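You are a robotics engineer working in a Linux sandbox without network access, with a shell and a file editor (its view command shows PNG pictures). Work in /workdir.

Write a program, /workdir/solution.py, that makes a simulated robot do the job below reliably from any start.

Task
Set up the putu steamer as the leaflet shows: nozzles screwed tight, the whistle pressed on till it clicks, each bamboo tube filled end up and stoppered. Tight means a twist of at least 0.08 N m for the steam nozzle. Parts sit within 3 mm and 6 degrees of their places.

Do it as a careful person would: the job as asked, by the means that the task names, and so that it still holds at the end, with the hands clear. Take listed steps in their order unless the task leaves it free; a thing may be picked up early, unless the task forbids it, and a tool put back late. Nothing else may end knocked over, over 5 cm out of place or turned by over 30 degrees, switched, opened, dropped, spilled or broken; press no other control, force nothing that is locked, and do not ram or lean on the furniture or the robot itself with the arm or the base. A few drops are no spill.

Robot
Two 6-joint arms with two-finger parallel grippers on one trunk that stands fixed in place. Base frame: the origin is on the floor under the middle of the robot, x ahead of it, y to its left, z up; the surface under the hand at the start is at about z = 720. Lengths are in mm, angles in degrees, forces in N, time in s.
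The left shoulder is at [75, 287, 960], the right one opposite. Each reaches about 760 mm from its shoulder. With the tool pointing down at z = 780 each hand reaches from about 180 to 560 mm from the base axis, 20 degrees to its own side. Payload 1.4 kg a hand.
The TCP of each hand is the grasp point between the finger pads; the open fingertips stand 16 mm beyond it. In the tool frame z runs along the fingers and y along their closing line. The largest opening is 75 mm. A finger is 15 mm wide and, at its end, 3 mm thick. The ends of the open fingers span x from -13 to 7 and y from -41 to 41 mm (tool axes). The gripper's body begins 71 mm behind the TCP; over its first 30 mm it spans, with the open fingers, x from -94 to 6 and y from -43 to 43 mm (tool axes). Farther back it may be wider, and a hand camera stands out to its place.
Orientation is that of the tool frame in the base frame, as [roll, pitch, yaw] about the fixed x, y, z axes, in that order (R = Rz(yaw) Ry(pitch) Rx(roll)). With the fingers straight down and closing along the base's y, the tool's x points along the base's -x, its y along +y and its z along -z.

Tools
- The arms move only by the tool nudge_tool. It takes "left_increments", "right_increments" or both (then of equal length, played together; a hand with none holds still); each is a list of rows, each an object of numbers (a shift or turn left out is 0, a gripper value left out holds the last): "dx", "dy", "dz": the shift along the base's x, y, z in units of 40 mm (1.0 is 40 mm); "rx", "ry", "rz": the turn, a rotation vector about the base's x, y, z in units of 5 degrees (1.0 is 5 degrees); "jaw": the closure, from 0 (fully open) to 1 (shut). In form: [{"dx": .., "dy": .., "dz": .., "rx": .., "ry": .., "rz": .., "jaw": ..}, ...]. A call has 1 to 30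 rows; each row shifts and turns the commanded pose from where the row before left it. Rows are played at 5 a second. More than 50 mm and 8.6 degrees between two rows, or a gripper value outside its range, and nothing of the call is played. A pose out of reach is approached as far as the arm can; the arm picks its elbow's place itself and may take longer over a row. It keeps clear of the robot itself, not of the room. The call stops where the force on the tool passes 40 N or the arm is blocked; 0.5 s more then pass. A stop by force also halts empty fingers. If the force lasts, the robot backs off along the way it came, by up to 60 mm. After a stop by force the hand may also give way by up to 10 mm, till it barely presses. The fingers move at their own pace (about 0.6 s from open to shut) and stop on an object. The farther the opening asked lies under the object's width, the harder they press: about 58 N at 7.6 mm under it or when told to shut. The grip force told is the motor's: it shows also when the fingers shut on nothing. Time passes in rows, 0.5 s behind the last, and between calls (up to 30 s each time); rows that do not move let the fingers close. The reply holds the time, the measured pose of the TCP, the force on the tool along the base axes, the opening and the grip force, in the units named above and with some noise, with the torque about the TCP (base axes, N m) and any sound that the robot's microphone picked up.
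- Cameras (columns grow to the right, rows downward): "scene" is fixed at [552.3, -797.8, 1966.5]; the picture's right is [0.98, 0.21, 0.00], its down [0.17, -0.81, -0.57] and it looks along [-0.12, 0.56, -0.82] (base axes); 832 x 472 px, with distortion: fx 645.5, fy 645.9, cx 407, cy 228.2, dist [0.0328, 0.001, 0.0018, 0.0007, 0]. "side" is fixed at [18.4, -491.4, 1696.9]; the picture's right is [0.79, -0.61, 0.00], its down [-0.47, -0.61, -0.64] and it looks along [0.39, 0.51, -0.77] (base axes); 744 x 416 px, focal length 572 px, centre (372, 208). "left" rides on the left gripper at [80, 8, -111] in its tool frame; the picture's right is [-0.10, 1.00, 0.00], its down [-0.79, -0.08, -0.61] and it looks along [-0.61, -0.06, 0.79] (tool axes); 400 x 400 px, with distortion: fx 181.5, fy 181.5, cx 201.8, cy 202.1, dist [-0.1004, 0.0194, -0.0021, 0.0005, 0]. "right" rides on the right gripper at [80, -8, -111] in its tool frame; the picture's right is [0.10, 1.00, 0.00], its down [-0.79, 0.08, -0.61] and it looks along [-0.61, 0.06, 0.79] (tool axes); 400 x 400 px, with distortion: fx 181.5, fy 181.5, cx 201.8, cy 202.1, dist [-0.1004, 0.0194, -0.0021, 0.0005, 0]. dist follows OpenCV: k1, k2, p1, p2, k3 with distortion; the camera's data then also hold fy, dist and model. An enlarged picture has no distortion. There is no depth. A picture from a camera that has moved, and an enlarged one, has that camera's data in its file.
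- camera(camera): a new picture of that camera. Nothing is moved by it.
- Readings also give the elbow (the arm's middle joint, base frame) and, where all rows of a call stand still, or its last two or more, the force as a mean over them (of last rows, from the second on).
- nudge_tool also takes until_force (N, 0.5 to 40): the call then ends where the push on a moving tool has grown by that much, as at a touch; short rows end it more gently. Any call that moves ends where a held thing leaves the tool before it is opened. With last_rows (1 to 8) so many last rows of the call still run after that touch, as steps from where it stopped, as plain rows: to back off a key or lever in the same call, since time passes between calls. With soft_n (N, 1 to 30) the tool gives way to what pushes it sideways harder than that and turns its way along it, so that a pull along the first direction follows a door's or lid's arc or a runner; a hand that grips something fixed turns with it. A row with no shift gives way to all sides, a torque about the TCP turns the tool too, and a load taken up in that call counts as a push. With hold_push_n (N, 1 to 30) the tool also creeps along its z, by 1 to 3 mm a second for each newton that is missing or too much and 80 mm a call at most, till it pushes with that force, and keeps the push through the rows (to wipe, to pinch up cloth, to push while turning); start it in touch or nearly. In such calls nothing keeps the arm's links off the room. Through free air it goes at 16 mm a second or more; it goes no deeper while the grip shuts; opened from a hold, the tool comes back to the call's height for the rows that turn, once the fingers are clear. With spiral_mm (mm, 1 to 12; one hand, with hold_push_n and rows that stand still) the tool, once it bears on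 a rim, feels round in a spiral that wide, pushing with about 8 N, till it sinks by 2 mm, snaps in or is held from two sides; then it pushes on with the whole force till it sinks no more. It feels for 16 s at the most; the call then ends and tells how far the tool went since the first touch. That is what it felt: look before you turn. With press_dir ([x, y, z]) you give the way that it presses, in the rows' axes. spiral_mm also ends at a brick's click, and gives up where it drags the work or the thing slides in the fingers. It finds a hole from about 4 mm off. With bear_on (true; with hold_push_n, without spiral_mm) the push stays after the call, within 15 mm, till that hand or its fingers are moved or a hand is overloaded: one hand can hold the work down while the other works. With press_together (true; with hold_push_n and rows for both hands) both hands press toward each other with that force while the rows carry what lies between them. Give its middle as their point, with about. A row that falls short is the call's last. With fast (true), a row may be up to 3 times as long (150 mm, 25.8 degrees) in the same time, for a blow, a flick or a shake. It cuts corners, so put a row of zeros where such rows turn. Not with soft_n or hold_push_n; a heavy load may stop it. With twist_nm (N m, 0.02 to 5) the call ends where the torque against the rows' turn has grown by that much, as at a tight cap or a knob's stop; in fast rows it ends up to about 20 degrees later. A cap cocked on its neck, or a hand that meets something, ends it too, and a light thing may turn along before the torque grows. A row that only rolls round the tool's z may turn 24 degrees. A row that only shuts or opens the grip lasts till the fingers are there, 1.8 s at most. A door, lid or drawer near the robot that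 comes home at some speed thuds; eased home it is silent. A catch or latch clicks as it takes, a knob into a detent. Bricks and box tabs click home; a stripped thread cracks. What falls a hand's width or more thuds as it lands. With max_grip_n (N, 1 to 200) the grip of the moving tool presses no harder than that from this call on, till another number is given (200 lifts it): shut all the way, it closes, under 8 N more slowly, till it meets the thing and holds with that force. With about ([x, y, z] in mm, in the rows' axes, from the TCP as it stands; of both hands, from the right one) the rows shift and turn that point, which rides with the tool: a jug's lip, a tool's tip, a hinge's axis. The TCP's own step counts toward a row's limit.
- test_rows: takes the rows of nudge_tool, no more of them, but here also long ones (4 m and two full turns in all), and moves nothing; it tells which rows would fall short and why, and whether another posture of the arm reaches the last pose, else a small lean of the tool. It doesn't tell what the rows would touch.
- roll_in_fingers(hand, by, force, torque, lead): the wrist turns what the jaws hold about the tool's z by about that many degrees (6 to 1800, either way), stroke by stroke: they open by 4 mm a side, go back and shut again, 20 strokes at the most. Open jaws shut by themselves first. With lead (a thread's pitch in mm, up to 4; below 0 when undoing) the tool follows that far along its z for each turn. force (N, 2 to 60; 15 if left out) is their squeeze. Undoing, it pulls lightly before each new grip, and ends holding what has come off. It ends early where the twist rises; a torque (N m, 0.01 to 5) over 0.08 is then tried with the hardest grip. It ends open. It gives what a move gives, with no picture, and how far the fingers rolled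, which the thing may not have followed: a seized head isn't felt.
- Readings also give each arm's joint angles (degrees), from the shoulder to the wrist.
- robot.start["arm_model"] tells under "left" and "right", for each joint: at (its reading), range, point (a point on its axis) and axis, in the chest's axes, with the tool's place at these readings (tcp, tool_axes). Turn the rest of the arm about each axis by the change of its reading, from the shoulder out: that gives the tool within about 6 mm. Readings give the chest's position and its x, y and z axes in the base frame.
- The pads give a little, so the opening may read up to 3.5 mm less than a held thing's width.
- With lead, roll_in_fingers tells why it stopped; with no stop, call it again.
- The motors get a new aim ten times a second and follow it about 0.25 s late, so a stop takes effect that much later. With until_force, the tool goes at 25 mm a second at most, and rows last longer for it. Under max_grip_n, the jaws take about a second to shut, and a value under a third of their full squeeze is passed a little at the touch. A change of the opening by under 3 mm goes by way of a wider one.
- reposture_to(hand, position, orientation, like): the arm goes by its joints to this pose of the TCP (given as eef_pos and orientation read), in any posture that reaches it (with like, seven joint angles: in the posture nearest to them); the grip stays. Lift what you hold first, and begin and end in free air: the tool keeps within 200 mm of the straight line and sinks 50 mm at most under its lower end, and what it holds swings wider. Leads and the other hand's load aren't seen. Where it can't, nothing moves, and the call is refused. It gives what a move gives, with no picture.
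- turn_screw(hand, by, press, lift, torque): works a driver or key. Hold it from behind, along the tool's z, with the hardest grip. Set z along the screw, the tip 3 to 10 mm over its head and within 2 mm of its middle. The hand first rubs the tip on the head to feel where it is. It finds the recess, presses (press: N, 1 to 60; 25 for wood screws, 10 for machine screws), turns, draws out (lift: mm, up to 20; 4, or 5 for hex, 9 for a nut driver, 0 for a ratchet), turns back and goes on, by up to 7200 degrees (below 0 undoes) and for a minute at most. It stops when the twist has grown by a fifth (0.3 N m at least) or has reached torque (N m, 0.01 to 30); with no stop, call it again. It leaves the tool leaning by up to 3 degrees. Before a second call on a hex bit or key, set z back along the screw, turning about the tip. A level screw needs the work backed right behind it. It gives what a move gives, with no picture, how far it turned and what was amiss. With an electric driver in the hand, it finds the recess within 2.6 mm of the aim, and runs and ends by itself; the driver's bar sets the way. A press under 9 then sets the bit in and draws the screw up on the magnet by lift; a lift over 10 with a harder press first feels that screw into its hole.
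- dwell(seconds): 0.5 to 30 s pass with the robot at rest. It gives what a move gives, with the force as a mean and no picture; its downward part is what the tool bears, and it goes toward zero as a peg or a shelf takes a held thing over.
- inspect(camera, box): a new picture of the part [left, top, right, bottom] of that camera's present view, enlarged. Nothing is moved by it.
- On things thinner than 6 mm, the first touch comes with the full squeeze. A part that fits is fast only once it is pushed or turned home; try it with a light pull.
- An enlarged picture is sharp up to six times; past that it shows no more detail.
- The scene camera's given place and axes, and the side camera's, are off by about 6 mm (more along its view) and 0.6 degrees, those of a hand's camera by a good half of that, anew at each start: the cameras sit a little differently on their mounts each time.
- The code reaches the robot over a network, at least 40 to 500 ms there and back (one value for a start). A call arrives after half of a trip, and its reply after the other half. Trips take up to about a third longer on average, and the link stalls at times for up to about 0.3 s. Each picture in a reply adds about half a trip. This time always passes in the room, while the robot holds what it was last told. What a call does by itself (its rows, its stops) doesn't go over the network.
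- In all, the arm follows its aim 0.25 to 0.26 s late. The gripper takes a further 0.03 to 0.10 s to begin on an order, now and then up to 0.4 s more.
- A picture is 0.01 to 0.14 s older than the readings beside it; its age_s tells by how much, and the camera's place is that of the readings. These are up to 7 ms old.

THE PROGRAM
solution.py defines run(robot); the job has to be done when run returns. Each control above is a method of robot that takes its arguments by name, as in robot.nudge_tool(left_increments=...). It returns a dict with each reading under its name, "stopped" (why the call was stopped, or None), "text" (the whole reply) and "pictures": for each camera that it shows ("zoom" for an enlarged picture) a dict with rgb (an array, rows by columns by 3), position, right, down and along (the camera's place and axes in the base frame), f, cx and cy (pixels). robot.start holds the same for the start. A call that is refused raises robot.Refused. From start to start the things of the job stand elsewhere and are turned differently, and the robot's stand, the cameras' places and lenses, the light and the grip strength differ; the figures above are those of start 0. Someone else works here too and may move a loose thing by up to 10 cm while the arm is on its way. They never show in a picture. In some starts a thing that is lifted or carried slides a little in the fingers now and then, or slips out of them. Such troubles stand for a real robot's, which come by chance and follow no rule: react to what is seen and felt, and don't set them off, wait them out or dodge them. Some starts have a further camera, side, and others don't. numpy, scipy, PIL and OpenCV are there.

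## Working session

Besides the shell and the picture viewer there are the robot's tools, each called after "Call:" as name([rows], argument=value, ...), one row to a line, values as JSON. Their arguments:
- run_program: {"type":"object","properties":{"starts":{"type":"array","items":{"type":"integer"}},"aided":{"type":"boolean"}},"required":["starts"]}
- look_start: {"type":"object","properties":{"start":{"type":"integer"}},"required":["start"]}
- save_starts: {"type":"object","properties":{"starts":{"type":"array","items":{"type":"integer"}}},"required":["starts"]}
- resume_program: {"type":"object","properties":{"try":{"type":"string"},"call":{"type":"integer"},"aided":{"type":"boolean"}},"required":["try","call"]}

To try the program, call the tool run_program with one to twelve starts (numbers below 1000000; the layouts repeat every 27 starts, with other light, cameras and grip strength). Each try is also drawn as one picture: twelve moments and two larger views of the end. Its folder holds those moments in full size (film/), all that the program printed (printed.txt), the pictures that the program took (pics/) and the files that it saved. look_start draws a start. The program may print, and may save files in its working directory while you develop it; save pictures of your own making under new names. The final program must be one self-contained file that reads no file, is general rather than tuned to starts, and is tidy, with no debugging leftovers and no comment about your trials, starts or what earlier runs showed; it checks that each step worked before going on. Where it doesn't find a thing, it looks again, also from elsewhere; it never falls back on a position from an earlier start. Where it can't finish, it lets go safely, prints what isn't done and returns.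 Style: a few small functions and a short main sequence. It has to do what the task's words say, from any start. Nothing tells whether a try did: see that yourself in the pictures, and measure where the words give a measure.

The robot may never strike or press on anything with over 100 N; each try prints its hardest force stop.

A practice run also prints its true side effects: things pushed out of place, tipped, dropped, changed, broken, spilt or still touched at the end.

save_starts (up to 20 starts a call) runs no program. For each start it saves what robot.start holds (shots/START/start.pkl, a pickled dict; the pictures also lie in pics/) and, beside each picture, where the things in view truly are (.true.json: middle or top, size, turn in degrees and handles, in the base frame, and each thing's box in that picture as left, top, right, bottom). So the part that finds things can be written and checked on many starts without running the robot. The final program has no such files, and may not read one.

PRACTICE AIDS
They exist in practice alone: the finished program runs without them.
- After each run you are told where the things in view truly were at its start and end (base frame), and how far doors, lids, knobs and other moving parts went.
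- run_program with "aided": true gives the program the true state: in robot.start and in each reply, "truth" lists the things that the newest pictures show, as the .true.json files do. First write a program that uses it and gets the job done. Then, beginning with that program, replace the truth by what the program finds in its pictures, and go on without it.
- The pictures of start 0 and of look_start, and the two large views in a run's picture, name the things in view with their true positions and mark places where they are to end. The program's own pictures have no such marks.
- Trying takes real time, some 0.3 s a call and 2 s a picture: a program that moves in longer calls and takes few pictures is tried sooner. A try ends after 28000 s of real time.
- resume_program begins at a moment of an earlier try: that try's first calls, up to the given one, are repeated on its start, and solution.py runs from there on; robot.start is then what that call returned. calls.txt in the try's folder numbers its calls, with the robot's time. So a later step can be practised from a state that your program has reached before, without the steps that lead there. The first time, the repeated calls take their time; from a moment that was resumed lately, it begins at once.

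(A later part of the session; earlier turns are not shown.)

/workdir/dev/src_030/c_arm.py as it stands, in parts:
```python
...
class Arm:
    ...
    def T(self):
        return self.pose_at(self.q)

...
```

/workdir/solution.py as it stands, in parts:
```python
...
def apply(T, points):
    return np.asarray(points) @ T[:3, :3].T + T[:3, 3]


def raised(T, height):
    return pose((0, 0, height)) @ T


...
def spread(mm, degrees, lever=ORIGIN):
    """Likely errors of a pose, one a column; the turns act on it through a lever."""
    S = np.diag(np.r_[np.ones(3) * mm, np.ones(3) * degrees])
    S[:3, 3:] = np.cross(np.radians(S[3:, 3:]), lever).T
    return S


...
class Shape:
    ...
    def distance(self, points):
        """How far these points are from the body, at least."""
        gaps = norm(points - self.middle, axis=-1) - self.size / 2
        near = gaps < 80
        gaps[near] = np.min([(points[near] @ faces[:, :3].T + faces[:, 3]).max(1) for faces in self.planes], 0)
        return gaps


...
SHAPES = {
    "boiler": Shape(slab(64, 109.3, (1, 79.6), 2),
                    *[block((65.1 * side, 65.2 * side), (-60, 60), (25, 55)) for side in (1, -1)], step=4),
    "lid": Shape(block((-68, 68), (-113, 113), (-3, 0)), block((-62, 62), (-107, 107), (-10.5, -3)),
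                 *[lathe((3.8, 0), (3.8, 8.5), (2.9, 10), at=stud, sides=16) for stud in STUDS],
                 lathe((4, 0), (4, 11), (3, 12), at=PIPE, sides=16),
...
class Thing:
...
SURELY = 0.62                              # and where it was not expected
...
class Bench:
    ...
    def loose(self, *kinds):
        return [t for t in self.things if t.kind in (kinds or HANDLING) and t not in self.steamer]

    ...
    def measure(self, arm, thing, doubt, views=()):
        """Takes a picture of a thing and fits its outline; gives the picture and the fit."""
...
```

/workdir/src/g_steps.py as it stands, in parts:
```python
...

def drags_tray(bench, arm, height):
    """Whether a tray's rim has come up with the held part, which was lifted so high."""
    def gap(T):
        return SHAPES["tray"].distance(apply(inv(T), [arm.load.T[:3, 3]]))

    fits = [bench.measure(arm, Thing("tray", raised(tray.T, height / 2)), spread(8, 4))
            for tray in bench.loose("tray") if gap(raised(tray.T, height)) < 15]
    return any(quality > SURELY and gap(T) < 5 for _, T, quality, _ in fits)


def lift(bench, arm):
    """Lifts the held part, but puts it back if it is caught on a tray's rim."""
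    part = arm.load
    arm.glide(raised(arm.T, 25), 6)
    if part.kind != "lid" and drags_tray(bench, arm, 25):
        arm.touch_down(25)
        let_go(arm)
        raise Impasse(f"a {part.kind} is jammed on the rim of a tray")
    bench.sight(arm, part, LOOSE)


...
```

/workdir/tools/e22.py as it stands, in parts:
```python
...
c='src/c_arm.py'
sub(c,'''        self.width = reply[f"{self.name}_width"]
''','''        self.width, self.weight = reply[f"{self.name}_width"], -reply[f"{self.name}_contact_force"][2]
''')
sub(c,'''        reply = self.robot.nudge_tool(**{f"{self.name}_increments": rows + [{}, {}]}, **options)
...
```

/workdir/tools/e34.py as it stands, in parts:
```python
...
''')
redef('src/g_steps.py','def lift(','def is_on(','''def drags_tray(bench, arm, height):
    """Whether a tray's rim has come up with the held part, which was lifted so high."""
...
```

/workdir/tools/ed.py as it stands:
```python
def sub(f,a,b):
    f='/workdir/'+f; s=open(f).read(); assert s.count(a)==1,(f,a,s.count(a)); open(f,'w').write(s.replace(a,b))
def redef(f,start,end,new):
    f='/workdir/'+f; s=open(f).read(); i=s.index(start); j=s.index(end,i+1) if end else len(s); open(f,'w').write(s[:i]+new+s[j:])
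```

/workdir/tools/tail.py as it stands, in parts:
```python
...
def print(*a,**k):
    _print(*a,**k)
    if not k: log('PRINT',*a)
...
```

```bash
cd /workdir && cat src/c_arm.py src/h_main.py tools/tail.py tools/final.sh tools/build.sh
```

```text
# ---------------------------------------------------------------- arms

LINKS = np.array([264, 252.24, 74])
ELBOW = 13.76
WRIST = np.array([-44, 0, -166.3])
PAD = np.array([2, 0, 12])      # where the fingers hold a small part,
DEEP = np.array([-9, 0, -7])    # and where the lid's handle
DOWN = np.diag([-1.0, 1, -1])
AHEAD = np.array([0, 25, 95, 60, 0, 0])
LOWEST = np.array([-130, -80, 22, -87, -85, -116])
HIGHEST = np.array([130, 115, 168, 87, 85, 116])


def forward(base, q):
    """Tool poses from joint angles: swing, shoulder, elbow, and the wrist's pitch, tilt and roll."""
    slopes = np.radians(np.cumsum(q[..., 1:4], -1) - (0, ELBOW, 0))
    swing, out = np.radians(q[..., 0]), 20 + np.sin(slopes) @ LINKS
    axes = turn("ZY", np.stack([q[..., 0], q[..., 1:4].sum(-1) - 180], -1)) @ turn("XZ", q[..., 4:]) @ DOWN
    wrist = np.stack([out * np.cos(swing), out * np.sin(swing), np.cos(slopes) @ LINKS], -1)
    return pose(base + wrist - axes @ WRIST, axes)


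def backward(base, T, straightest=0.992):
    """Joint angles for tool poses; for a pose out of reach, those of the arm stretched toward it."""
    upper, fore, last = LINKS
    x, y, z = (T[..., :3, :3] @ WRIST + T[..., :3, 3] - base).T
    swing = np.arctan2(y, x)
    level = turn("zy", np.degrees([-swing, 0 * swing]).T) @ T[..., :3, :3] @ DOWN
    pitch, side, roll = Rotation.from_matrix(level).as_euler("YXZ").T
    out, up = np.hypot(x, y) - 20 + last * np.sin(pitch), z + last * np.cos(pitch)
    bend = np.arccos(np.clip((out**2 + up**2 - upper**2 - fore**2) / (2 * upper * fore), -1, straightest))
    shoulder = np.arctan2(out, up) - np.arctan2(fore * np.sin(bend), upper + fore * np.cos(bend))
    elbow = bend + np.radians(ELBOW)
    return np.degrees([swing, shoulder, elbow, pitch + np.pi - shoulder - elbow, side, roll]).T


def tool(place, heading, lean):
    """The tool's pose with the fingers leaning from straight down toward a heading."""
    return pose(place, turn("ZY", (heading, -lean)) @ DOWN)


class Arm:
    """One arm. Its poses are true ones: the readings corrected by what its camera has shown."""

    def __init__(self, robot, name):
        self.robot, self.name, self.side = robot, name, 1 if name == "left" else -1
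        self.base = np.array([60, 300 * self.side, 960])
        self.load, self.hold, self.heard = None, pose(), ""
        self.correct(np.zeros(15))
        self.note(robot.start)
        self.mount = self.given_mount = inv(self.reading) @ camera_pose(robot.start["pictures"][name])

    def correct(self, errors):
        """Sets the errors of the six joints, of the place of a tool held straight ahead, and of the tool itself."""
        drift = (forward(self.base, AHEAD + errors[:6]) - forward(self.base, AHEAD))[:3, 3]
        self.zeros, self.foot, self.flange = errors[:6], self.base + errors[6:9] - drift, nudged(pose(), errors[9:])

    def pose_at(self, q):
        return forward(self.foot, q + self.zeros) @ self.flange

    def joints_for(self, T):
        return backward(self.foot, T @ inv(self.flange)) - self.zeros

    @property
    def q(self):
        return backward(self.base, self.reading, straightest=1)

    @property
    def T(self):
        return self.pose_at(self.q)

    @property
    def fingers(self):
        return fingers(round(self.width))

    def note(self, reply):
        self.reading = pose(reply[f"{self.name}_eef_pos"], turn("xyz", reply[f"{self.name}_orientation"]))
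        self.width, self.weight = reply[f"{self.name}_width"], -reply[f"{self.name}_contact_force"][2]
        self.heard += str(reply.get("heard") or "")
        if self.load:
            self.load.T = self.T @ self.hold

    def send(self, rows, **options):
        try:
            reply = self.robot.nudge_tool(**{f"{self.name}_increments": rows + [{}, {}]}, **options)
        except self.robot.Refused as refusal:
            raise Setback(f"a move of the {self.name} arm was refused") from refusal
        self.note(reply)
        if self.load and self.width < 6:
            raise Setback(f"the {self.load.kind} slipped out of the fingers")
        return reply["stopped"]

    def look(self, point, size):
        """A view of a ball of this size from the hand's camera, once the arm has come to rest."""
        for _ in range(4):
            picture = enlarged(self.robot, self.name, apply(inv(self.T @ self.mount), point), size)
            before, self.reading = self.reading, camera_pose(picture) @ inv(self.given_mount)
            if norm(offset(before, self.reading) / np.repeat((2.5, 0.4), 3)) < 1:
                break
            self.send([{}] * 4)
        return View(picture, self.T @ self.mount)

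    def follow(self, postures, **options):
        """Goes through these joint angles, one a row; tells why it was stopped, if it was."""
        path = [self.reading, *forward(self.base, postures)]
        rows = [dict(zip(("dx", "dy", "dz", "rx", "ry", "rz"), (offset(A, B) / np.repeat((40, 5), 3)).tolist()))
                for A, B in zip(path, path[1:])]
        for i in range(0, len(rows), 28):
            if stopped := self.send(rows[i:i + 28], **options):
                return stopped
        return None

    def glide(self, goal, pace=12.0, **options):
        """Moves straight to a pose, by so many mm a row."""
        step = offset(self.T, goal, PAD)
        n = int(max(norm(step[:3]) / pace, norm(step[3:]) / 5)) + 1
        return self.follow(self.joints_for(np.array([nudged(self.T, step * (i + 1) / n, PAD) for i in range(n)])),
                           **options)

    def settle(self, goal):
        """Moves to a near pose, arriving from above so that the joints' friction always acts alike."""
        above, there = self.joints_for(np.array([raised(goal, 6), goal]))
        rows = int(norm(offset(self.T, raised(goal, 6))) / 6) + 1
        self.follow(np.vstack([np.linspace(self.q, above, rows + 1)[1:],
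                               there + np.outer((1, 0.6, 0.3, 0.12, 0), above - there)]), until_force=15)

    def touch_down(self, depth):
        """Sinks until something bears the tool, which should be at this depth; then it no longer presses."""
        floor = self.T[2, 3] - depth
        for force in (5, 6, 8, 10):
            before = self.T[2, 3]
            self.glide(raised(self.T, min(floor - before, 0) - 8), 0.8, until_force=force)
            if self.T[2, 3] < floor + 2.5 or (self.T[2, 3] > before - 1 and force > 5):
                break

    def press(self, force, **options):
        self.send([{}] * 8, hold_push_n=force, press_dir=[0, 0, -1], **options)
        self.glide(raised(self.T, -8), 0.8, until_force=1)

    def jaws(self, opening, force=200):
        for _ in range(6):
            before = self.width
            self.send([{"jaw": float(np.clip(1 - opening / 75, 0, 1))}], max_grip_n=force)
            if min(abs(self.width - opening), abs(self.width - before)) < 1:
                break


# ---------------------------------------------------------------- the job

def stopovers(bench, part):
    """Poses on free spots between the arms in which a part can be put down."""
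    spots = pose(block(range(320, 601, 70), range(-140, 141, 70), [TABLE]))
    room = clearance(spots, np.array([[0, 0, 10, 0]]), [t for t in bench.things if t is not part], floor=0)
    best = np.argsort(norm(spots[:, :2, 3] - (380, 0), axis=1) / 10 - np.minimum(room, 70))[:3]
    return [spot @ T for T in resting(part.kind, (0, TOPPLED[part.kind][0]), range(0, 360, 45))
            for spot in spots[best]]


def plan(bench, kind, target):
    """The best carry of a loose part to the target, or else to a stopover from which there is one."""
    bench.ground()
    parts, sweep = bench.loose(kind), 11 if kind == "nozzle" else 1
    parts = [part for part in parts if norm(offset(part.T, target)[:2]) < 25] or parts
    if not parts:
        raise Impasse(f"no loose {kind} is to be seen")
    best = max((best_leg(bench.arms, part, target, bench.things, sweep) for part in parts),
               key=lambda leg: leg.merit * (1 + leg.source[1, 3] / 2000))
    merit = best.merit
    for part, stopover in [(part, T) for part in parts if kind != "lid" for T in stopovers(bench, part)]:
        if merit > EASY:
            break
        others = [t for t in bench.things if t is not part]
        first = best_leg(bench.arms, part, stopover, others)
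        to_beat = max(1.5 * merit, 0)
        if first.merit > to_beat:
            both = min(first.merit, best_leg(bench.arms, Thing(kind, stopover), target, others, sweep).merit)
            merit, best = (both, first) if both > to_beat else (merit, best)
    return best


def mount(bench, host, leg):
    """Takes a part, puts it on its host, fastens it, lets go and looks at the result."""
    arm, part, seat = leg.arm, leg.part, inv(host.T) @ leg.target
    grasp(bench, leg)
    if part.kind not in ("nozzle", "whistle") or not is_on(part, host.T @ seat, 7):
        lift(bench, arm)
        put_on(bench, arm, host, seat)
    if part.kind == "nozzle":
        screw_tight(bench, arm, leg.grip)
    elif part.kind == "whistle":
        press_home(arm)
    let_go(arm)
    check_seat(bench, arm, part, host, seat)


def recover(bench, leg):
    """Frees the hand after a setback: a held part is left on its place or put back where it was."""
    arm, part = leg.arm, leg.part
    if arm.load and arm.width < 6:
        arm.load = None
        part.T = min(leg.source, leg.target, key=lambda T: norm(offset(part.T, T)[:2]))
    if not arm.load:
        part.tried += ((leg.source @ leg.grip)[:3, 1],)
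    if arm.load and not is_on(part, leg.target, 7):
        set_down(bench, arm, leg.source)
    else:
        arm.load = part
        let_go(arm)
    bench.calibration.loosen()
    size_up(bench, arm)


def stand_clear(bench):
    """Takes both hands away, lowering first what they may still hold."""
    for arm in bench.arms:
        with suppress(Setback):
            if arm.load and arm.width > 6:
                arm.touch_down(arm.load.T[2, 3] - TABLE)
        with suppress(Setback):
            if arm.load:
                let_go(arm)
            bench.park(arm)


def install(bench, kind, host, place):
    """Gets a part of this kind to a place on its host, unless one is there, trying again after setbacks."""
    for part in bench.steamer:
        if part.kind == kind and norm(offset(part.T, host.T @ pose(place))[:3]) < 20:
            return part
    for _ in range(7):
        stand_clear(bench)
        review(bench, kind)
        target = host.T @ pose(place)
        leg = plan(bench, kind, target)
        try:
            if leg.merit < EASY:
                bench.examine(bench.nearer(leg.part), leg.part, 0, 45)
                leg = plan(bench, kind, target)
            if leg.merit <= 0:
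                print(f"The {kind} seems out of reach.")
            elif norm(offset(leg.target, target)[:3]) > 1:
                grasp(bench, leg)
                lift(bench, leg.arm)
                set_down(bench, leg.arm, leg.target)
            else:
                mount(bench, host, leg)
                bench.attach(leg.part)
                return leg.part
        except Setback as setback:
            print(f"Trying again: {setback}.")
            with suppress(Setback):
                recover(bench, leg)
    raise Impasse(f"a {kind} could not be put on")


def assemble(bench):
    """The leaflet's steps in their order."""
    lid = install(bench, "lid", bench.steamer[0], LID_SEAT)
    for stud in STUDS:
        install(bench, "nozzle", lid, stud)
    install(bench, "whistle", lid, PIPE)
    tubes = [install(bench, "tube", lid, stud) for stud in STUDS]
    for tube in tubes:
        install(bench, "stopper", tube, STOPPER_SEAT)


def look_over(bench):
    """Looks at the whole steamer; a part that has come off counts as loose again."""
    stand_clear(bench)
    arm = bench.nearer(bench.landmark)
    bench.examine(arm, bench.landmark, 10, 30)
    for part in [part for part in bench.steamer if part.kind in ("tube", "stopper")]:
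        _, T, quality, _ = bench.measure(arm, part, LOOSE)
        if quality < 0.4 or tilt(T) > 6:
            bench.steamer.remove(part)


def left_to_do(bench):
    return [kind for kind in HANDLING for _ in range(COUNTS[kind] - sum(t.kind == kind for t in bench.steamer))]


def run(robot):
    bench = Bench(robot)
    try:
        get_bearings(bench)
        for _ in range(3):
            if left_to_do(bench):
                assemble(bench)
                look_over(bench)
    except (Setback, Impasse, robot.Refused) as reason:
        print(f"Stopping: {reason}.")
    stand_clear(bench)
    print("Not put on: " + ", ".join(left_to_do(bench)) if left_to_do(bench) else "The steamer is set up.")

# ---- dev hooks
import pickle, time, traceback, os, sys
sys.path.insert(0,'/workdir/tools')
from dbg import draw
np.set_printoptions(precision=1,suppress=True,linewidth=190)
_F=None; _N=[0]; _FITS=[]; _TRUTH=[]; _MV=[]
def log(*a): print(_N[0],*a,file=_F,flush=True)
class Spy:
    def __init__(s,r): s.r=r; s.start=r.start; s.Refused=r.Refused
    def __getattr__(s,name):
        def call(**k):
            r=getattr(s.r,name)(**k); _N[0]+=1
            if 'truth' in r and name in('inspect','camera'): _TRUTH[:]=r['truth']
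            if name=='nudge_tool':
                h='left' if 'left_increments' in k else 'right'; rows=k[h+'_increments']
                _MV.append((_N[0],h,k,{a:b for a,b in r.items() if a not in('pictures','truth')}))
                d=np.array([[x.get(a,0) for a in('dx','dy','dz','rx','ry','rz')] for x in rows]).sum(0)*np.repeat((40,5),3)
                extra={a[-24:]:(b[11:70] if a=='stopped' else b) for a,b in r.items() if b is not None and not a.startswith(('left_','right_','chest','stopped in')) and 'joints allow' not in a and a not in('text','clock','pictures','truth')}
                log(f"  mv {h[0]} n{len(rows)} {d} {' '.join(f'{a[:5]}={b}' for a,b in k.items() if 'incr' not in a and a!='press_dir')} -> {np.array(r[h+'_eef_pos'])} F{np.array(r.get(h+'_mean force',r[h+'_contact_force']))} M{list(map(float,r[h+'_wrist_torque']))} w{r[h+'_width']} g{r[h+'_gripper_force']} t{r['clock']:.0f}",extra or '')
            return r
        return call
_locate=locate
def locate(shape,views,expected,S):
    T,q,c=_locate(shape,views,expected,S)
    if sys._getframe(1).f_code.co_name not in('scan','<listcomp>'):
        kind=([k for k,v in SHAPES.items() if v is shape]+['fingers'])[0]; v=views[0]
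        tr=[t for t in _TRUTH if t['name'].endswith(kind) and norm(np.array(t['centre'])-apply(T,shape.middle))<30]
        log(f" see {kind} q{q:.2f} at{T[:3,3]} tilt{tilt(T):.1f} d{offset(expected,T,shape.middle)} sd{np.sqrt(np.diag(c))[:3]}",*[(t['centre'],t['yaw'],t['tilt']) for t in tr])
        os.makedirs('fit',exist_ok=True); cv2.imwrite(f'fit/{_N[0]:04d}_{kind}.jpg',draw(v,[(shape,T)],1,f'{_N[0]} {kind} {q:.2f}',gamma=.8))
        _FITS.append((_N[0],kind,dict(rgb=v.rgb,f=v.f,cx=v.centre[0]+.5,cy=v.centre[1]+.5),v.T,[(([k for k,x in SHAPES.items() if x is s]+[round(2*abs(s.corners[0,1]))])[0],B) for s,B in v.blockers],expected,S,T,q,tr))
    return T,q,c
_learn=Calibration.learn
def _l(s,arm,*a):
    _learn(s,arm,*a); log(f'   learn {s.count[arm]}',s.state[:4],s.state[4:].reshape(2,-1)[arm.side<0 and 1 or 0])
Calibration.learn=_l
_plan=plan
def plan(bench,kind,target):
    leg=_plan(bench,kind,target); log(f'PLAN {kind} {leg.arm.name} lean {180-tilt(leg.grip):.0f} merit {leg.merit:.2f}',leg.source[:3,3],leg.target[:3,3]); return leg
_is_on=is_on
def is_on(part,target,above):
    r=_is_on(part,target,above)
    if above<3: log('AFTER',part.kind,offset(target,part.T),r)
    return r
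_swing=swing
def swing(arm,axis,angle,*a,**k):
    h=bearing(arm.T[:3,1]); r=_swing(arm,axis,angle,*a,**k)
    if k: log('STROKE',round(angle),round((bearing(arm.T[:3,1])-h+180)%360-180),bool(r))
    return r
_glide=Arm.glide
def _g(s,goal,pace=12.,**k):
    if pace==3: log('MISSED',s.load.kind)
    return _glide(s,goal,pace,**k)
Arm.glide=_g
_print=print
def print(*a,**k):
    _print(*a,**k)
    if not k: log('PRINT',*a)
TR=[]
_s=sightings
def sightings(bench,arm,*a):
    seen=_s(bench,arm,*a)
    def err(t): return min([norm(t.middle-o.middle) for o in TR if o.kind==t.kind],default=-1)
    log('SEEN',arm.name[0],*[f"{t.kind[:2]}{q:.2f}({err(t):.0f})" if err(t)<(60 if t.kind=='boiler' else 20) else f"[{t.kind[:2]}{q:.2f}]" for q,t in seen if q>.45]); return seen
def true_things(tr):
    out={}
    for t in tr:
        k=t['name'].split()[-1]; T=pose([*t['centre'][:2],t['foot_top_z'][0]+(10.5 if k=='lid' else 0)],turn('z',t['yaw']+90))
        if k=='leaflet': T=T@pose((-96,0,0))
        if k in SHAPES: out[(k,tuple(t['centre']))]=Thing(k,T)
    return list(out.values())
_run=globals().get('run')
def run(robot):
    global _F
    _F=open('log.txt','w'); TR[:]=true_things(robot.start.get('truth',[]))
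    try: globals().get('experiment',_run)(Spy(robot))
    except Exception: log(traceback.format_exc())
    finally: pickle.dump(({a:b for a,b in robot.start.items() if a!='pictures'},_MV),open('moves.pkl','wb')); pickle.dump(_FITS,open('fits.pkl','wb')); log('END cpu',time.process_time())
_dt=drags_tray
def drags_tray(bench,arm,height):
    gap=lambda T: float(SHAPES['tray'].distance(apply(inv(T),[arm.load.T[:3,3]]))[0])
    for tray in bench.loose('tray'):
        if gap(raised(tray.T,height))<30:
            _,T,q,_=bench.measure(arm,Thing('tray',raised(tray.T,height/2)),spread(8,4))
            log(f'RIM {arm.load.kind} coarse {gap(raised(tray.T,height)):.1f} fine {gap(T):.1f} q {q:.2f} tilt {tilt(T):.1f} z {T[2,3]:.0f} weight {arm.weight} trays {len(bench.loose("tray"))}')
    return _dt(bench,arm,height)
#!/bin/bash
cd /workdir; tools/build.sh && cat src/*.py > solution.py && python3 -c "import ast;ast.parse(open('solution.py').read())" && wc -l solution.py && ! grep -n "log(\|open(" solution.py
#!/bin/bash
cd /workdir; cat src/*.py tools/tail.py $1 > solution.py && OMP_NUM_THREADS=1 python3 tools/smoke.py
```

```bash
cd /workdir && ls runs | tail -30 && cat tools/ed.py tools/lg.sh && grep -n "weight" src/*.py
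```

```text
033_start134
034_start141
034_start142
034_start143
034_start145
034_start146
034_start147
034_start148
034_start149
034_start150
034_start151
034_start152
034_start161
035_start63
036_start5400
036_start5401
036_start5402
036_start5403
036_start5404
036_start5405
036_start5406
036_start5407
036_start5408
036_start5409
036_start5410
036_start5411
037_start5403
038_start117
038_start144
038_start5409
def sub(f,a,b):
    f='/workdir/'+f; s=open(f).read(); assert s.count(a)==1,(f,a,s.count(a)); open(f,'w').write(s.replace(a,b))
def redef(f,start,end,new):
    f='/workdir/'+f; s=open(f).read(); i=s.index(start); j=s.index(end,i+1) if end else len(s); open(f,'w').write(s[:i]+new+s[j:])
#!/bin/bash
# lg.sh run from to [width]
awk -v a=$2 -v b=$3 '$1>=a && $1<=b' /workdir/runs/$1/log.txt | grep -v learn | sed "s/ M\[[^]]*\]//; s/ sd\[[^]]*\]//; s/  */ /g; s/ -\?0\. -\?0\. -\?0\. \?\]/]/; s/{'stopped': 'row \([0-9]*\) ([a-z ]*): the force on the tool changed.*/STOP\1/; s/ t[0-9]* / /; s/ g[0-9.]* / /" | cut -c1-${4:-150}
src/b_vision.py:75:        """Visible edge points: places, normals in the picture, weights, and pixel motion per nudge."""
src/b_vision.py:107:    points, normals, weights, motion = view.outline(shape, T)
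src/b_vision.py:108:    if weights.sum() < 3:
src/b_vision.py:111:    pixels, normals, weights, motion = view.project(points[some]), normals[some], weights[some], motion[some] @ S
src/b_vision.py:115:        score = view.closeness(pixels + (motion @ tries.T).transpose(2, 0, 1), normals, blur) @ weights
src/b_vision.py:116:        best = tries[np.argsort(0.004 * (tries**2).sum(1) - score / weights.sum())[:30]]
src/b_vision.py:128:            points, normals, weights, motion = view.outline(shape, T)
src/b_vision.py:130:                found.append((np.einsum("ni,nik->nk", normals, motion), weights,
src/b_vision.py:134:        motion, weights, places, clarity = (np.concatenate(x) for x in zip(*found))
src/b_vision.py:138:            share = weights / (pull.sum(1) + 0.3) / (2 * blur) ** 2
src/b_vision.py:143:    return T, hits @ weights / (weights.sum() + 2), inv(firmness)
src/b_vision.py:157:    points, normals, weights, motion = view.outline(shape, T)
src/b_vision.py:158:    some = np.searchsorted(weights.cumsum(), np.linspace(0, weights.sum(), 60, endpoint=False))
src/c_arm.py:78:        self.width, self.weight = reply[f"{self.name}_width"], -reply[f"{self.name}_contact_force"][2]
```

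```bash
cd /workdir && cat src/e_bench.py src/f_survey.py
```

```text
# ---------------------------------------------------------------- the bench

LOOKOUTS = [(320, 330, 0, 15), (380, 300, -25, 40), (400, 110, 35, 15), (380, 500, -35, 15), (490, 330, 0, 15)]
ARM_ERRORS = np.repeat([0.6, 3, 4, 1.5, 0.3], 3)
CLEARLY = 0.5                              # the share of an outline that counts as having seen it,
SURELY = 0.62                              # and where it was not expected
STILL = spread(2, 0.5)                     # the doubt about a thing that was just measured,
STALE = spread((8, 8, 4), (0.5, 0.5, 2))   # measured a while ago or from afar,
MOVED = spread((50, 50, 4), (1, 1, 8))     # has been pushed,
LOOSE = spread(2.5, 3)                     # or is in the fingers


class Calibration:
    """Estimates both arms' errors from the steamer, which stands level however it is looked at."""

    def __init__(self, arms):
        self.arms, self.count = arms, {arm: 0 for arm in arms}
        self.state = np.r_[0, 0, TABLE, 0, np.zeros(30)]
        self.variance = np.diag(np.r_[999, 999, 1, 99, ARM_ERRORS, ARM_ERRORS] ** 2)

    def loosen(self, x=50, y=50, z=0.2, yaw=10):
        """Allows for the steamer having moved."""
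        self.variance += np.diag(np.r_[x, y, z, yaw, ARM_ERRORS / 30, ARM_ERRORS / 30] ** 2)

    def distrust(self, arm):
        """Counts a sighting against the arm's estimated errors; once outvoted, they are estimated anew."""
        self.count[arm] = max(self.count[arm] - 1, 0)
        if not self.count[arm]:
            own = 4 + 15 * self.arms.index(arm) + np.arange(15)
            self.state[own] = self.variance[own] = self.variance[:, own] = 0
            self.variance[own, own] = ARM_ERRORS**2

    def learn(self, arm, seen, middle, covariance):
        """Takes in a pose of the steamer as seen in the tool's frame."""
        q, play = arm.q, spread(0.8, 0.2, apply(arm.T @ seen, middle) - apply(arm.T, WRIST))
        known, measured = (inv(np.linalg.cholesky(c)) for c in (self.variance, covariance + play @ play.T))

        def misfit(state):
            for each, errors in zip(self.arms, state[4:].reshape(2, -1)):
                each.correct(errors)
            steamer = pose(state[:3], turn("z", state[3]))
            return np.r_[known @ (state - self.state), measured @ offset(steamer, arm.pose_at(q) @ seen, middle)]

        for _ in range(2):
            fit = least_squares(misfit, self.state, method="lm", xtol=1e-6)
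            if fit.cost < 20:
                self.state, self.variance = fit.x, inv(fit.jac.T @ fit.jac)
                self.count[arm] += 1
                break
            self.loosen()
        else:
            self.distrust(arm)
        misfit(self.state)


class Bench:
    """The arms and all that is known about the things on the table."""

    def __init__(self, robot):
        self.robot, self.arms = robot, [Arm(robot, "left"), Arm(robot, "right")]
        self.calibration = Calibration(self.arms)
        self.landmark = Thing("boiler", pose())
        self.things, self.steamer = [Thing("stand", pose())], [self.landmark]

    def other(self, arm):
        return self.arms[arm is self.arms[0]]

    def nearer(self, thing):
        return self.arms[int(thing.T[1, 3] < 0)]

    def loose(self, *kinds):
        return [t for t in self.things if t.kind in (kinds or HANDLING) and t not in self.steamer]

    def attach(self, part):
        """Counts a part to the steamer. The lid hides the boiler, and takes its role as the landmark."""
        self.steamer.append(part)
        if part.kind == "lid":
            self.landmark = part
            self.calibration.state[:3] += LID_SEAT
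            self.calibration.loosen(2, 2, 1, 1)

    def place(self, thing, T):
        """Sets a thing's pose; with the landmark goes the whole steamer."""
        change = T @ inv(thing.T)
        for each in self.steamer if thing is self.landmark else [thing]:
            each.T = change @ each.T

    def ground(self):
        """Brings up what seems sunk into the table, along the line of sight, where a measurement is least sure."""
        for thing in self.loose("tray", *HANDLING):
            arm = self.nearer(thing)
            ray = (arm.T @ arm.mount)[:3, 3] - thing.middle
            sunk = TABLE - apply(thing.levelled, thing.shape.corners)[:, 2].min()
            thing.T = pose(ray / ray[2] * max(sunk, 0)) @ thing.levelled

    def obstacles(self, arm, *but):
        return [t for t in self.things if t is not arm.load and t not in but] + [Thing("hand", self.other(arm).T)]

    def travel(self, arm, goal):
        stopped = arm.follow(route(arm, goal, self.obstacles(arm)))
        if stopped and ("force" in stopped or norm(offset(arm.T, goal)) > 20):
            raise Setback(f"the {arm.name} arm was stopped: {stopped}")

    def park(self, arm, lookout=LOOKOUTS[0]):
        x, y, heading, lean = lookout
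        rest = tool((x, y * arm.side, 1000), heading * arm.side, lean)
        if norm(offset(arm.T, rest)) > 40:
            self.travel(arm, rest)
        if arm.width > 10:
            arm.jaws(3)

    def find_fingers(self, arm):
        """Measures how the hand's camera sits on its mount."""
        arm.jaws(75)
        view = arm.look(arm.T[:3, 3], 135)
        T, quality, _ = locate(arm.fingers, [view], arm.T, spread(6, 0.01))
        if quality < CLEARLY:
            raise Setback(f"the {arm.name} camera does not show the fingers")
        arm.mount = inv(T) @ view.T

    def blockers(self, arm, but=None):
        return [(arm.fingers, arm.T), (SHAPES["wrist"], arm.T), (SHAPES["hand"], self.other(arm).T),
                *((t.shape, t.T) for t in self.things if t is not but)]

    def measure(self, arm, thing, doubt, views=()):
        """Takes a picture of a thing and fits its outline; gives the picture and the fit."""
        aim = spread(4, 3, thing.middle - arm.T[:3, 3]) * (0.1 + 3.0 ** -self.calibration.count[arm])
        S = np.linalg.cholesky(aim @ aim.T + doubt @ doubt.T)
        views = [arm.look(thing.middle, thing.shape.size + 20 + 2 * norm(S[:3])), *views]
        for view in views:
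            view.blockers = self.blockers(arm, thing)
        expected = thing.T if thing is arm.load else thing.levelled
        return views[0], *locate(thing.shape, views, expected, S)

    def sight(self, arm, thing, doubt=STILL, views=()):
        """Brings a thing's pose up to date and gives the picture; a loose part that has gone is forgotten."""
        for wider in (1, 3):
            view, T, quality, covariance = self.measure(arm, thing, doubt * wider, views)
            if quality > (CLEARLY if norm(offset(thing.T, T)[:3]) < 25 else SURELY):
                break
        else:
            if thing in self.loose() and thing is not arm.load:
                self.things.remove(thing)
            raise Setback(f"the {thing.kind} is not where it was")
        seen = inv(arm.T) @ T
        if thing is self.landmark and not arm.load and quality > SURELY:
            depth = np.r_[thing.middle - view.T[:3, 3], ORIGIN] / 200
            self.calibration.learn(arm, seen, thing.shape.middle, covariance + np.outer(depth, depth))
        self.place(thing, arm.T @ seen)
        if thing is arm.load:
            arm.hold = seen
        return view

    def examine(self, arm, thing, inward, slope):
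        """Sights a thing from nearby, looking so many degrees inward and down."""
        self.travel(arm, vantage(arm, thing.middle, -arm.side * inward, slope, self.obstacles(arm)))
        return self.sight(arm, thing, 2 * STALE)

    def is_elsewhere(self, arm, thing):
        _, T, quality, _ = self.measure(arm, thing, MOVED)
        return quality > CLEARLY and norm(offset(thing.T, T)[:2]) > 30

    def recheck(self, arm, part):
        """Sights a loose part again if the hand's camera can see its place."""
        if View(self.robot.start["pictures"][arm.name], arm.T @ arm.mount,
                self.blockers(arm, part)).shows(part.shape, part.T):
            with suppress(Setback):
                self.sight(arm, part, STALE)


# ---------------------------------------------------------------- finding things

COUNTS = {"boiler": 1, "leaflet": 1, "tray": 2, "lid": 1, "nozzle": 3, "whistle": 1, "tube": 3, "stopper": 3}
TOPPLED = {"nozzle": (90, 121), "whistle": (86, 180), "tube": (90, 180), "stopper": (124, 45, 180)}


def resting(kind, tilts, yaws=(0,)):
    """The poses of a thing that rests on the origin, tilted and turned by these angles."""
    shape = SHAPES[kind]
    turns = [turn("yz", angles) for angles in product(tilts, yaws)
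             if kind not in TOPPLED or angles[0] % 180 or not angles[1]]
    return [pose(-np.r_[(R @ shape.middle)[:2], min(shape.corners @ R[2])], R) for R in turns]


def rests(kind, fallen):
    """Groups of poses in which a thing is looked for on a spot."""
    if kind in TOPPLED:
        return [resting(kind, [tip], range(0, 360, 15)) for tip in (0, *TOPPLED[kind]) if fallen or tip % 180 == 0]
    limit, step, heights = {"boiler": (90, 6, (-25, 0, 25)), "leaflet": (30, 3, [0]), "tray": (40, 4, [0]),
                            "lid": (180, 6, (4, 76) if fallen else [4])}[kind]
    return [[raised(T, height) for T in resting(kind, [0], range(-limit, limit, step)) for height in heights]]


def apart(thing, others):
    return all(norm(t.middle - thing.middle) > t.shape.size / 2.1 if t.kind == thing.kind
               else t.shape.distance(apply(inv(t.T), [thing.middle])) > 1 or thing.kind == "tray"
               for t in others if t is not thing)


def sightings(bench, arm, kinds, fallen):
    """(quality, Thing) for what one hand's camera sees of these kinds, each looked at closely."""
    size = max(SHAPES[kind].size for kind in kinds)
    tile, guesses, seen = 200 if size < 100 else 380, [], []
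    askew = (5, 5, 5) if "lid" in kinds else (2, 2, 4)
    corners = block(range(200, 800, tile), range(-100, 501, tile), [TABLE])
    centres = (corners + (tile / 2, tile / 2, 1)) * (1, arm.side, 1)
    if fallen and len(bench.steamer) > 1:
        centres = np.vstack([centres, apply(bench.landmark.T, [(0, 60, 0), (0, -60, 0)])])
    for centre in centres:
        view = arm.look(centre + (0, 0, SHAPES[kinds[0]].middle[2]), 1.3 * tile + size)
        view.blockers = bench.blockers(arm)
        for kind in kinds:
            for group in rests(kind, fallen):
                guesses += scan(kind, view, centre, tile, group, askew)
    for quality, thing in sorted(guesses, key=lambda guess: -guess[0]):
        rivals = [t for _, t in seen if t.kind == thing.kind and tilt(inv(t.T) @ thing.T) < 20]
        if quality > 0.4 and len(seen) < 4 + 6 * (len(kinds) - 1 + fallen) and apart(thing, bench.things + rivals):
            view, thing.T, quality, _ = bench.measure(arm, thing, spread((8, 8, 5), askew))
            if thing.kind in MARKS and not view.tinted(thing):
                quality -= 0.08 if thing.kind == "tube" else 0.5
            seen.append((quality * view.shows(thing.shape, thing.T), thing))
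    return seen


def search(bench, kinds, lookouts, fallen=False):
    """Looks from one place after another until all things of these kinds are known."""
    def missing():
        return [kind for kind in kinds if sum(t.kind == kind for t in bench.things) < COUNTS[kind]]

    for lookout in lookouts:
        if not missing():
            break
        for arm in bench.arms:
            with suppress(Setback):
                bench.park(arm, lookout)
        seen = [found for arm in bench.arms for found in sightings(bench, arm, missing(), fallen)]
        for quality, thing in sorted(seen, key=lambda found: -found[0]):
            needed = 0.85 if thing.kind == "leaflet" else SURELY if tilt(thing.T) < 20 else 0.7
            if quality > needed and thing.kind in missing() and apart(thing, bench.things):
                bench.things.append(thing)


def review(bench, kind):
    """Looks over the loose parts and searches for those that have gone, most thoroughly for this kind."""
    for part in bench.loose():
        before = part.T
        bench.recheck(bench.nearer(part), part)
        if norm(offset(before, part.T)) < 10:
            part.T = before
    for part in bench.loose():
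        if not apart(part, [t for t in bench.things if t.kind == part.kind]):
            bench.things.remove(part)
    search(bench, ["lid"], LOOKOUTS[:3])
    search(bench, TOPPLED, LOOKOUTS)
    search(bench, [kind], LOOKOUTS, fallen=True)


def find_steamer(bench):
    """Searches for the steamer, at first and whenever it has been moved."""
    landmark, others = bench.landmark, [t for t in bench.things if t not in bench.steamer]
    bench.things = others.copy()
    with suppress(Setback):
        search(bench, [landmark.kind], LOOKOUTS, fallen=landmark.kind == "lid")
    found, bench.things = bench.loose(landmark.kind), others + bench.steamer
    if not found:
        raise Setback(f"the {landmark.kind} is not to be seen")
    bench.place(landmark, found[0].levelled)
    bench.calibration.state[[0, 1, 3]] = *landmark.T[:2, 3], bearing(landmark.T[:3, 0])
    bench.calibration.loosen()


def size_up(bench, arm):
    """Measures the steamer from several sides, which also teaches the arm its errors."""
    calibration = bench.calibration
    for i, (inward, slope) in enumerate(2 * [(25, 55), (65, 45), (-15, 50), (25, 30)]):
        if min(i, calibration.count[arm]) >= 4:
            break
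        try:
            bench.examine(arm, bench.landmark, inward, slope)
        except Setback:
            bench.park(arm)
            find_steamer(bench)
    bench.park(arm)
    bench.recheck(arm, bench.landmark)
    if not calibration.count[arm]:
        raise Setback(f"the {arm.name} camera does not show the steamer well enough")
    bench.place(bench.landmark, pose(calibration.state[:3], turn("z", calibration.state[3])))


def get_bearings(bench):
    """Finds the boiler, and the trays and the leaflet that the hands have to keep clear of."""
    for arm in bench.arms:
        bench.park(arm)
        bench.find_fingers(arm)
    find_steamer(bench)
    for arm in bench.arms:
        size_up(bench, arm)
    search(bench, ["tray"], LOOKOUTS[:3])
    search(bench, ["leaflet"], LOOKOUTS[1:])
```

```bash
cd /workdir && grep -h "RIM" runs/038*/log.txt runs/037*/log.txt | head -20; python3 - <<'E'
import pickle
s,mv=pickle.load(open('/workdir/runs/038_start117/moves.pkl','rb'))
print([k for k in mv[3][3]])
print(sum('left_mean force' in m[3] or 'right_mean force' in m[3] for m in mv),len(mv))
print([ (m[0],m[3]['stopped'][:60] if m[3]['stopped'] else None) for m in mv if f'{m[1]}_mean force' not in m[3]][:6])
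E
```

```text
215 RIM nozzle coarse -0.8 fine 5.4 q 0.89 tilt 2.1 z 725 weight 3.5 trays 2
517 RIM nozzle coarse 5.2 fine 1.0 q 0.93 tilt 2.1 z 729 weight 3.5 trays 2
237 RIM nozzle coarse 3.1 fine 4.1 q 0.87 tilt 2.4 z 731 weight 2.6 trays 2
['stopped', 'text', 'clock', 'left_eef_pos', 'left_orientation', 'left_contact_force', 'left_mean force', 'left_wrist_torque', 'left_width', 'left_gripper_force', 'left_joint angles', 'left_elbow', 'right_eef_pos', 'right_orientation', 'right_contact_force', 'right_mean force', 'right_wrist_torque', 'right_width', 'right_gripper_force', 'right_joint angles', 'right_elbow', "right joints allow a turn about the tool's z of", 'chest position', 'chest axes']
474 487
[(181, 'stopped in row 23 (left hand): the force on the tool changed'), (223, 'stopped in row 4 (left hand): the held thing left the tool; '), (671, 'stopped in row 10 (left hand): the force on the tool changed'), (672, 'stopped in row 6 (left hand): the force on the tool changed '), (673, 'stopped in row 8 (left hand): the force on the tool changed '), (1281, 'stopped in row 14 (left hand): the force on the tool changed')]grep: runs/037*/log.txt: No such file or directory
```

```bash
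cd /workdir && PYTHONPATH=tools python3 - <<'E'
from ed import *
sub('src/c_arm.py','''        self.width, self.weight = reply[f"{self.name}_width"], -reply[f"{self.name}_contact_force"][2]
''','''        self.width = reply[f"{self.name}_width"]
        self.weight = -reply.get(f"{self.name}_mean force", reply[f"{self.name}_contact_force"])[2]
''')
redef('src/g_steps.py','def drags_tray','def lift','''def drags_tray(bench, arm, height):
    """Whether the part just lifted so high weighs too much, and a rim beside it is not seen to have stayed down."""
    def gap(T):
        return SHAPES["tray"].distance(apply(inv(T), [arm.load.T[:3, 3]]))

    fits = [bench.measure(arm, Thing("tray", raised(tray.T, height / 2)), spread(8, 4))
            for tray in bench.loose("tray") if arm.weight > 2.7 and gap(raised(tray.T, height)) < 15]
    return any(quality < SURELY or gap(T) < 8 for _, T, quality, _ in fits)


''')
E
sed -n '/^def drags_tray/,/^def is_on/p' src/g_steps.py; tools/final.sh; awk 'length>120' solution.py; grep -c "dev hooks" solution.py
```

```text
def drags_tray(bench, arm, height):
    """Whether the part just lifted so high weighs too much, and a rim beside it is not seen to have stayed down."""
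    def gap(T):
        return SHAPES["tray"].distance(apply(inv(T), [arm.load.T[:3, 3]]))

    fits = [bench.measure(arm, Thing("tray", raised(tray.T, height / 2)), spread(8, 4))
            for tray in bench.loose("tray") if arm.weight > 2.7 and gap(raised(tray.T, height)) < 15]
    return any(quality < SURELY or gap(T) < 8 for _, T, quality, _ in fits)


def lift(bench, arm):
    """Lifts the held part, but puts it back if it is caught on a tray's rim."""
    part = arm.load
    arm.glide(raised(arm.T, 25), 6)
    if part.kind != "lid" and drags_tray(bench, arm, 25):
        arm.touch_down(25)
        let_go(arm)
        raise Impasse(f"a {part.kind} is jammed on the rim of a tray")
    bench.sight(arm, part, LOOSE)


def is_on(part, seat, above):
Trying again: the nozzle does not sit in its place.
Trying again: the nozzle does not sit in its place.
Trying again: the nozzle does not sit in its place.
Trying again: the nozzle does not sit in its place.
Trying again: the nozzle does not sit in its place.
Trying again: the nozzle does not sit in its place.
Trying again: the nozzle does not sit in its place.
Stopping: a nozzle could not be put on.
Not put on: nozzle, nozzle, nozzle, whistle, tube, tube, tube, stopper, stopper, stopper
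['454 PRINT Trying again: the nozzle does not sit in its place.', '467 PRINT Stopping: a nozzle could not be put on.', '467 PRINT Not put on: nozzle, nozzle, nozzle, whistle, tube, tube, tube, stopper, stopper, stopper', '467 END cpu 10.377007401']
1354 solution.py
0
```

```bash
cd /workdir && cp solution.py dev/final_039.py
```

```text
(no output)
```

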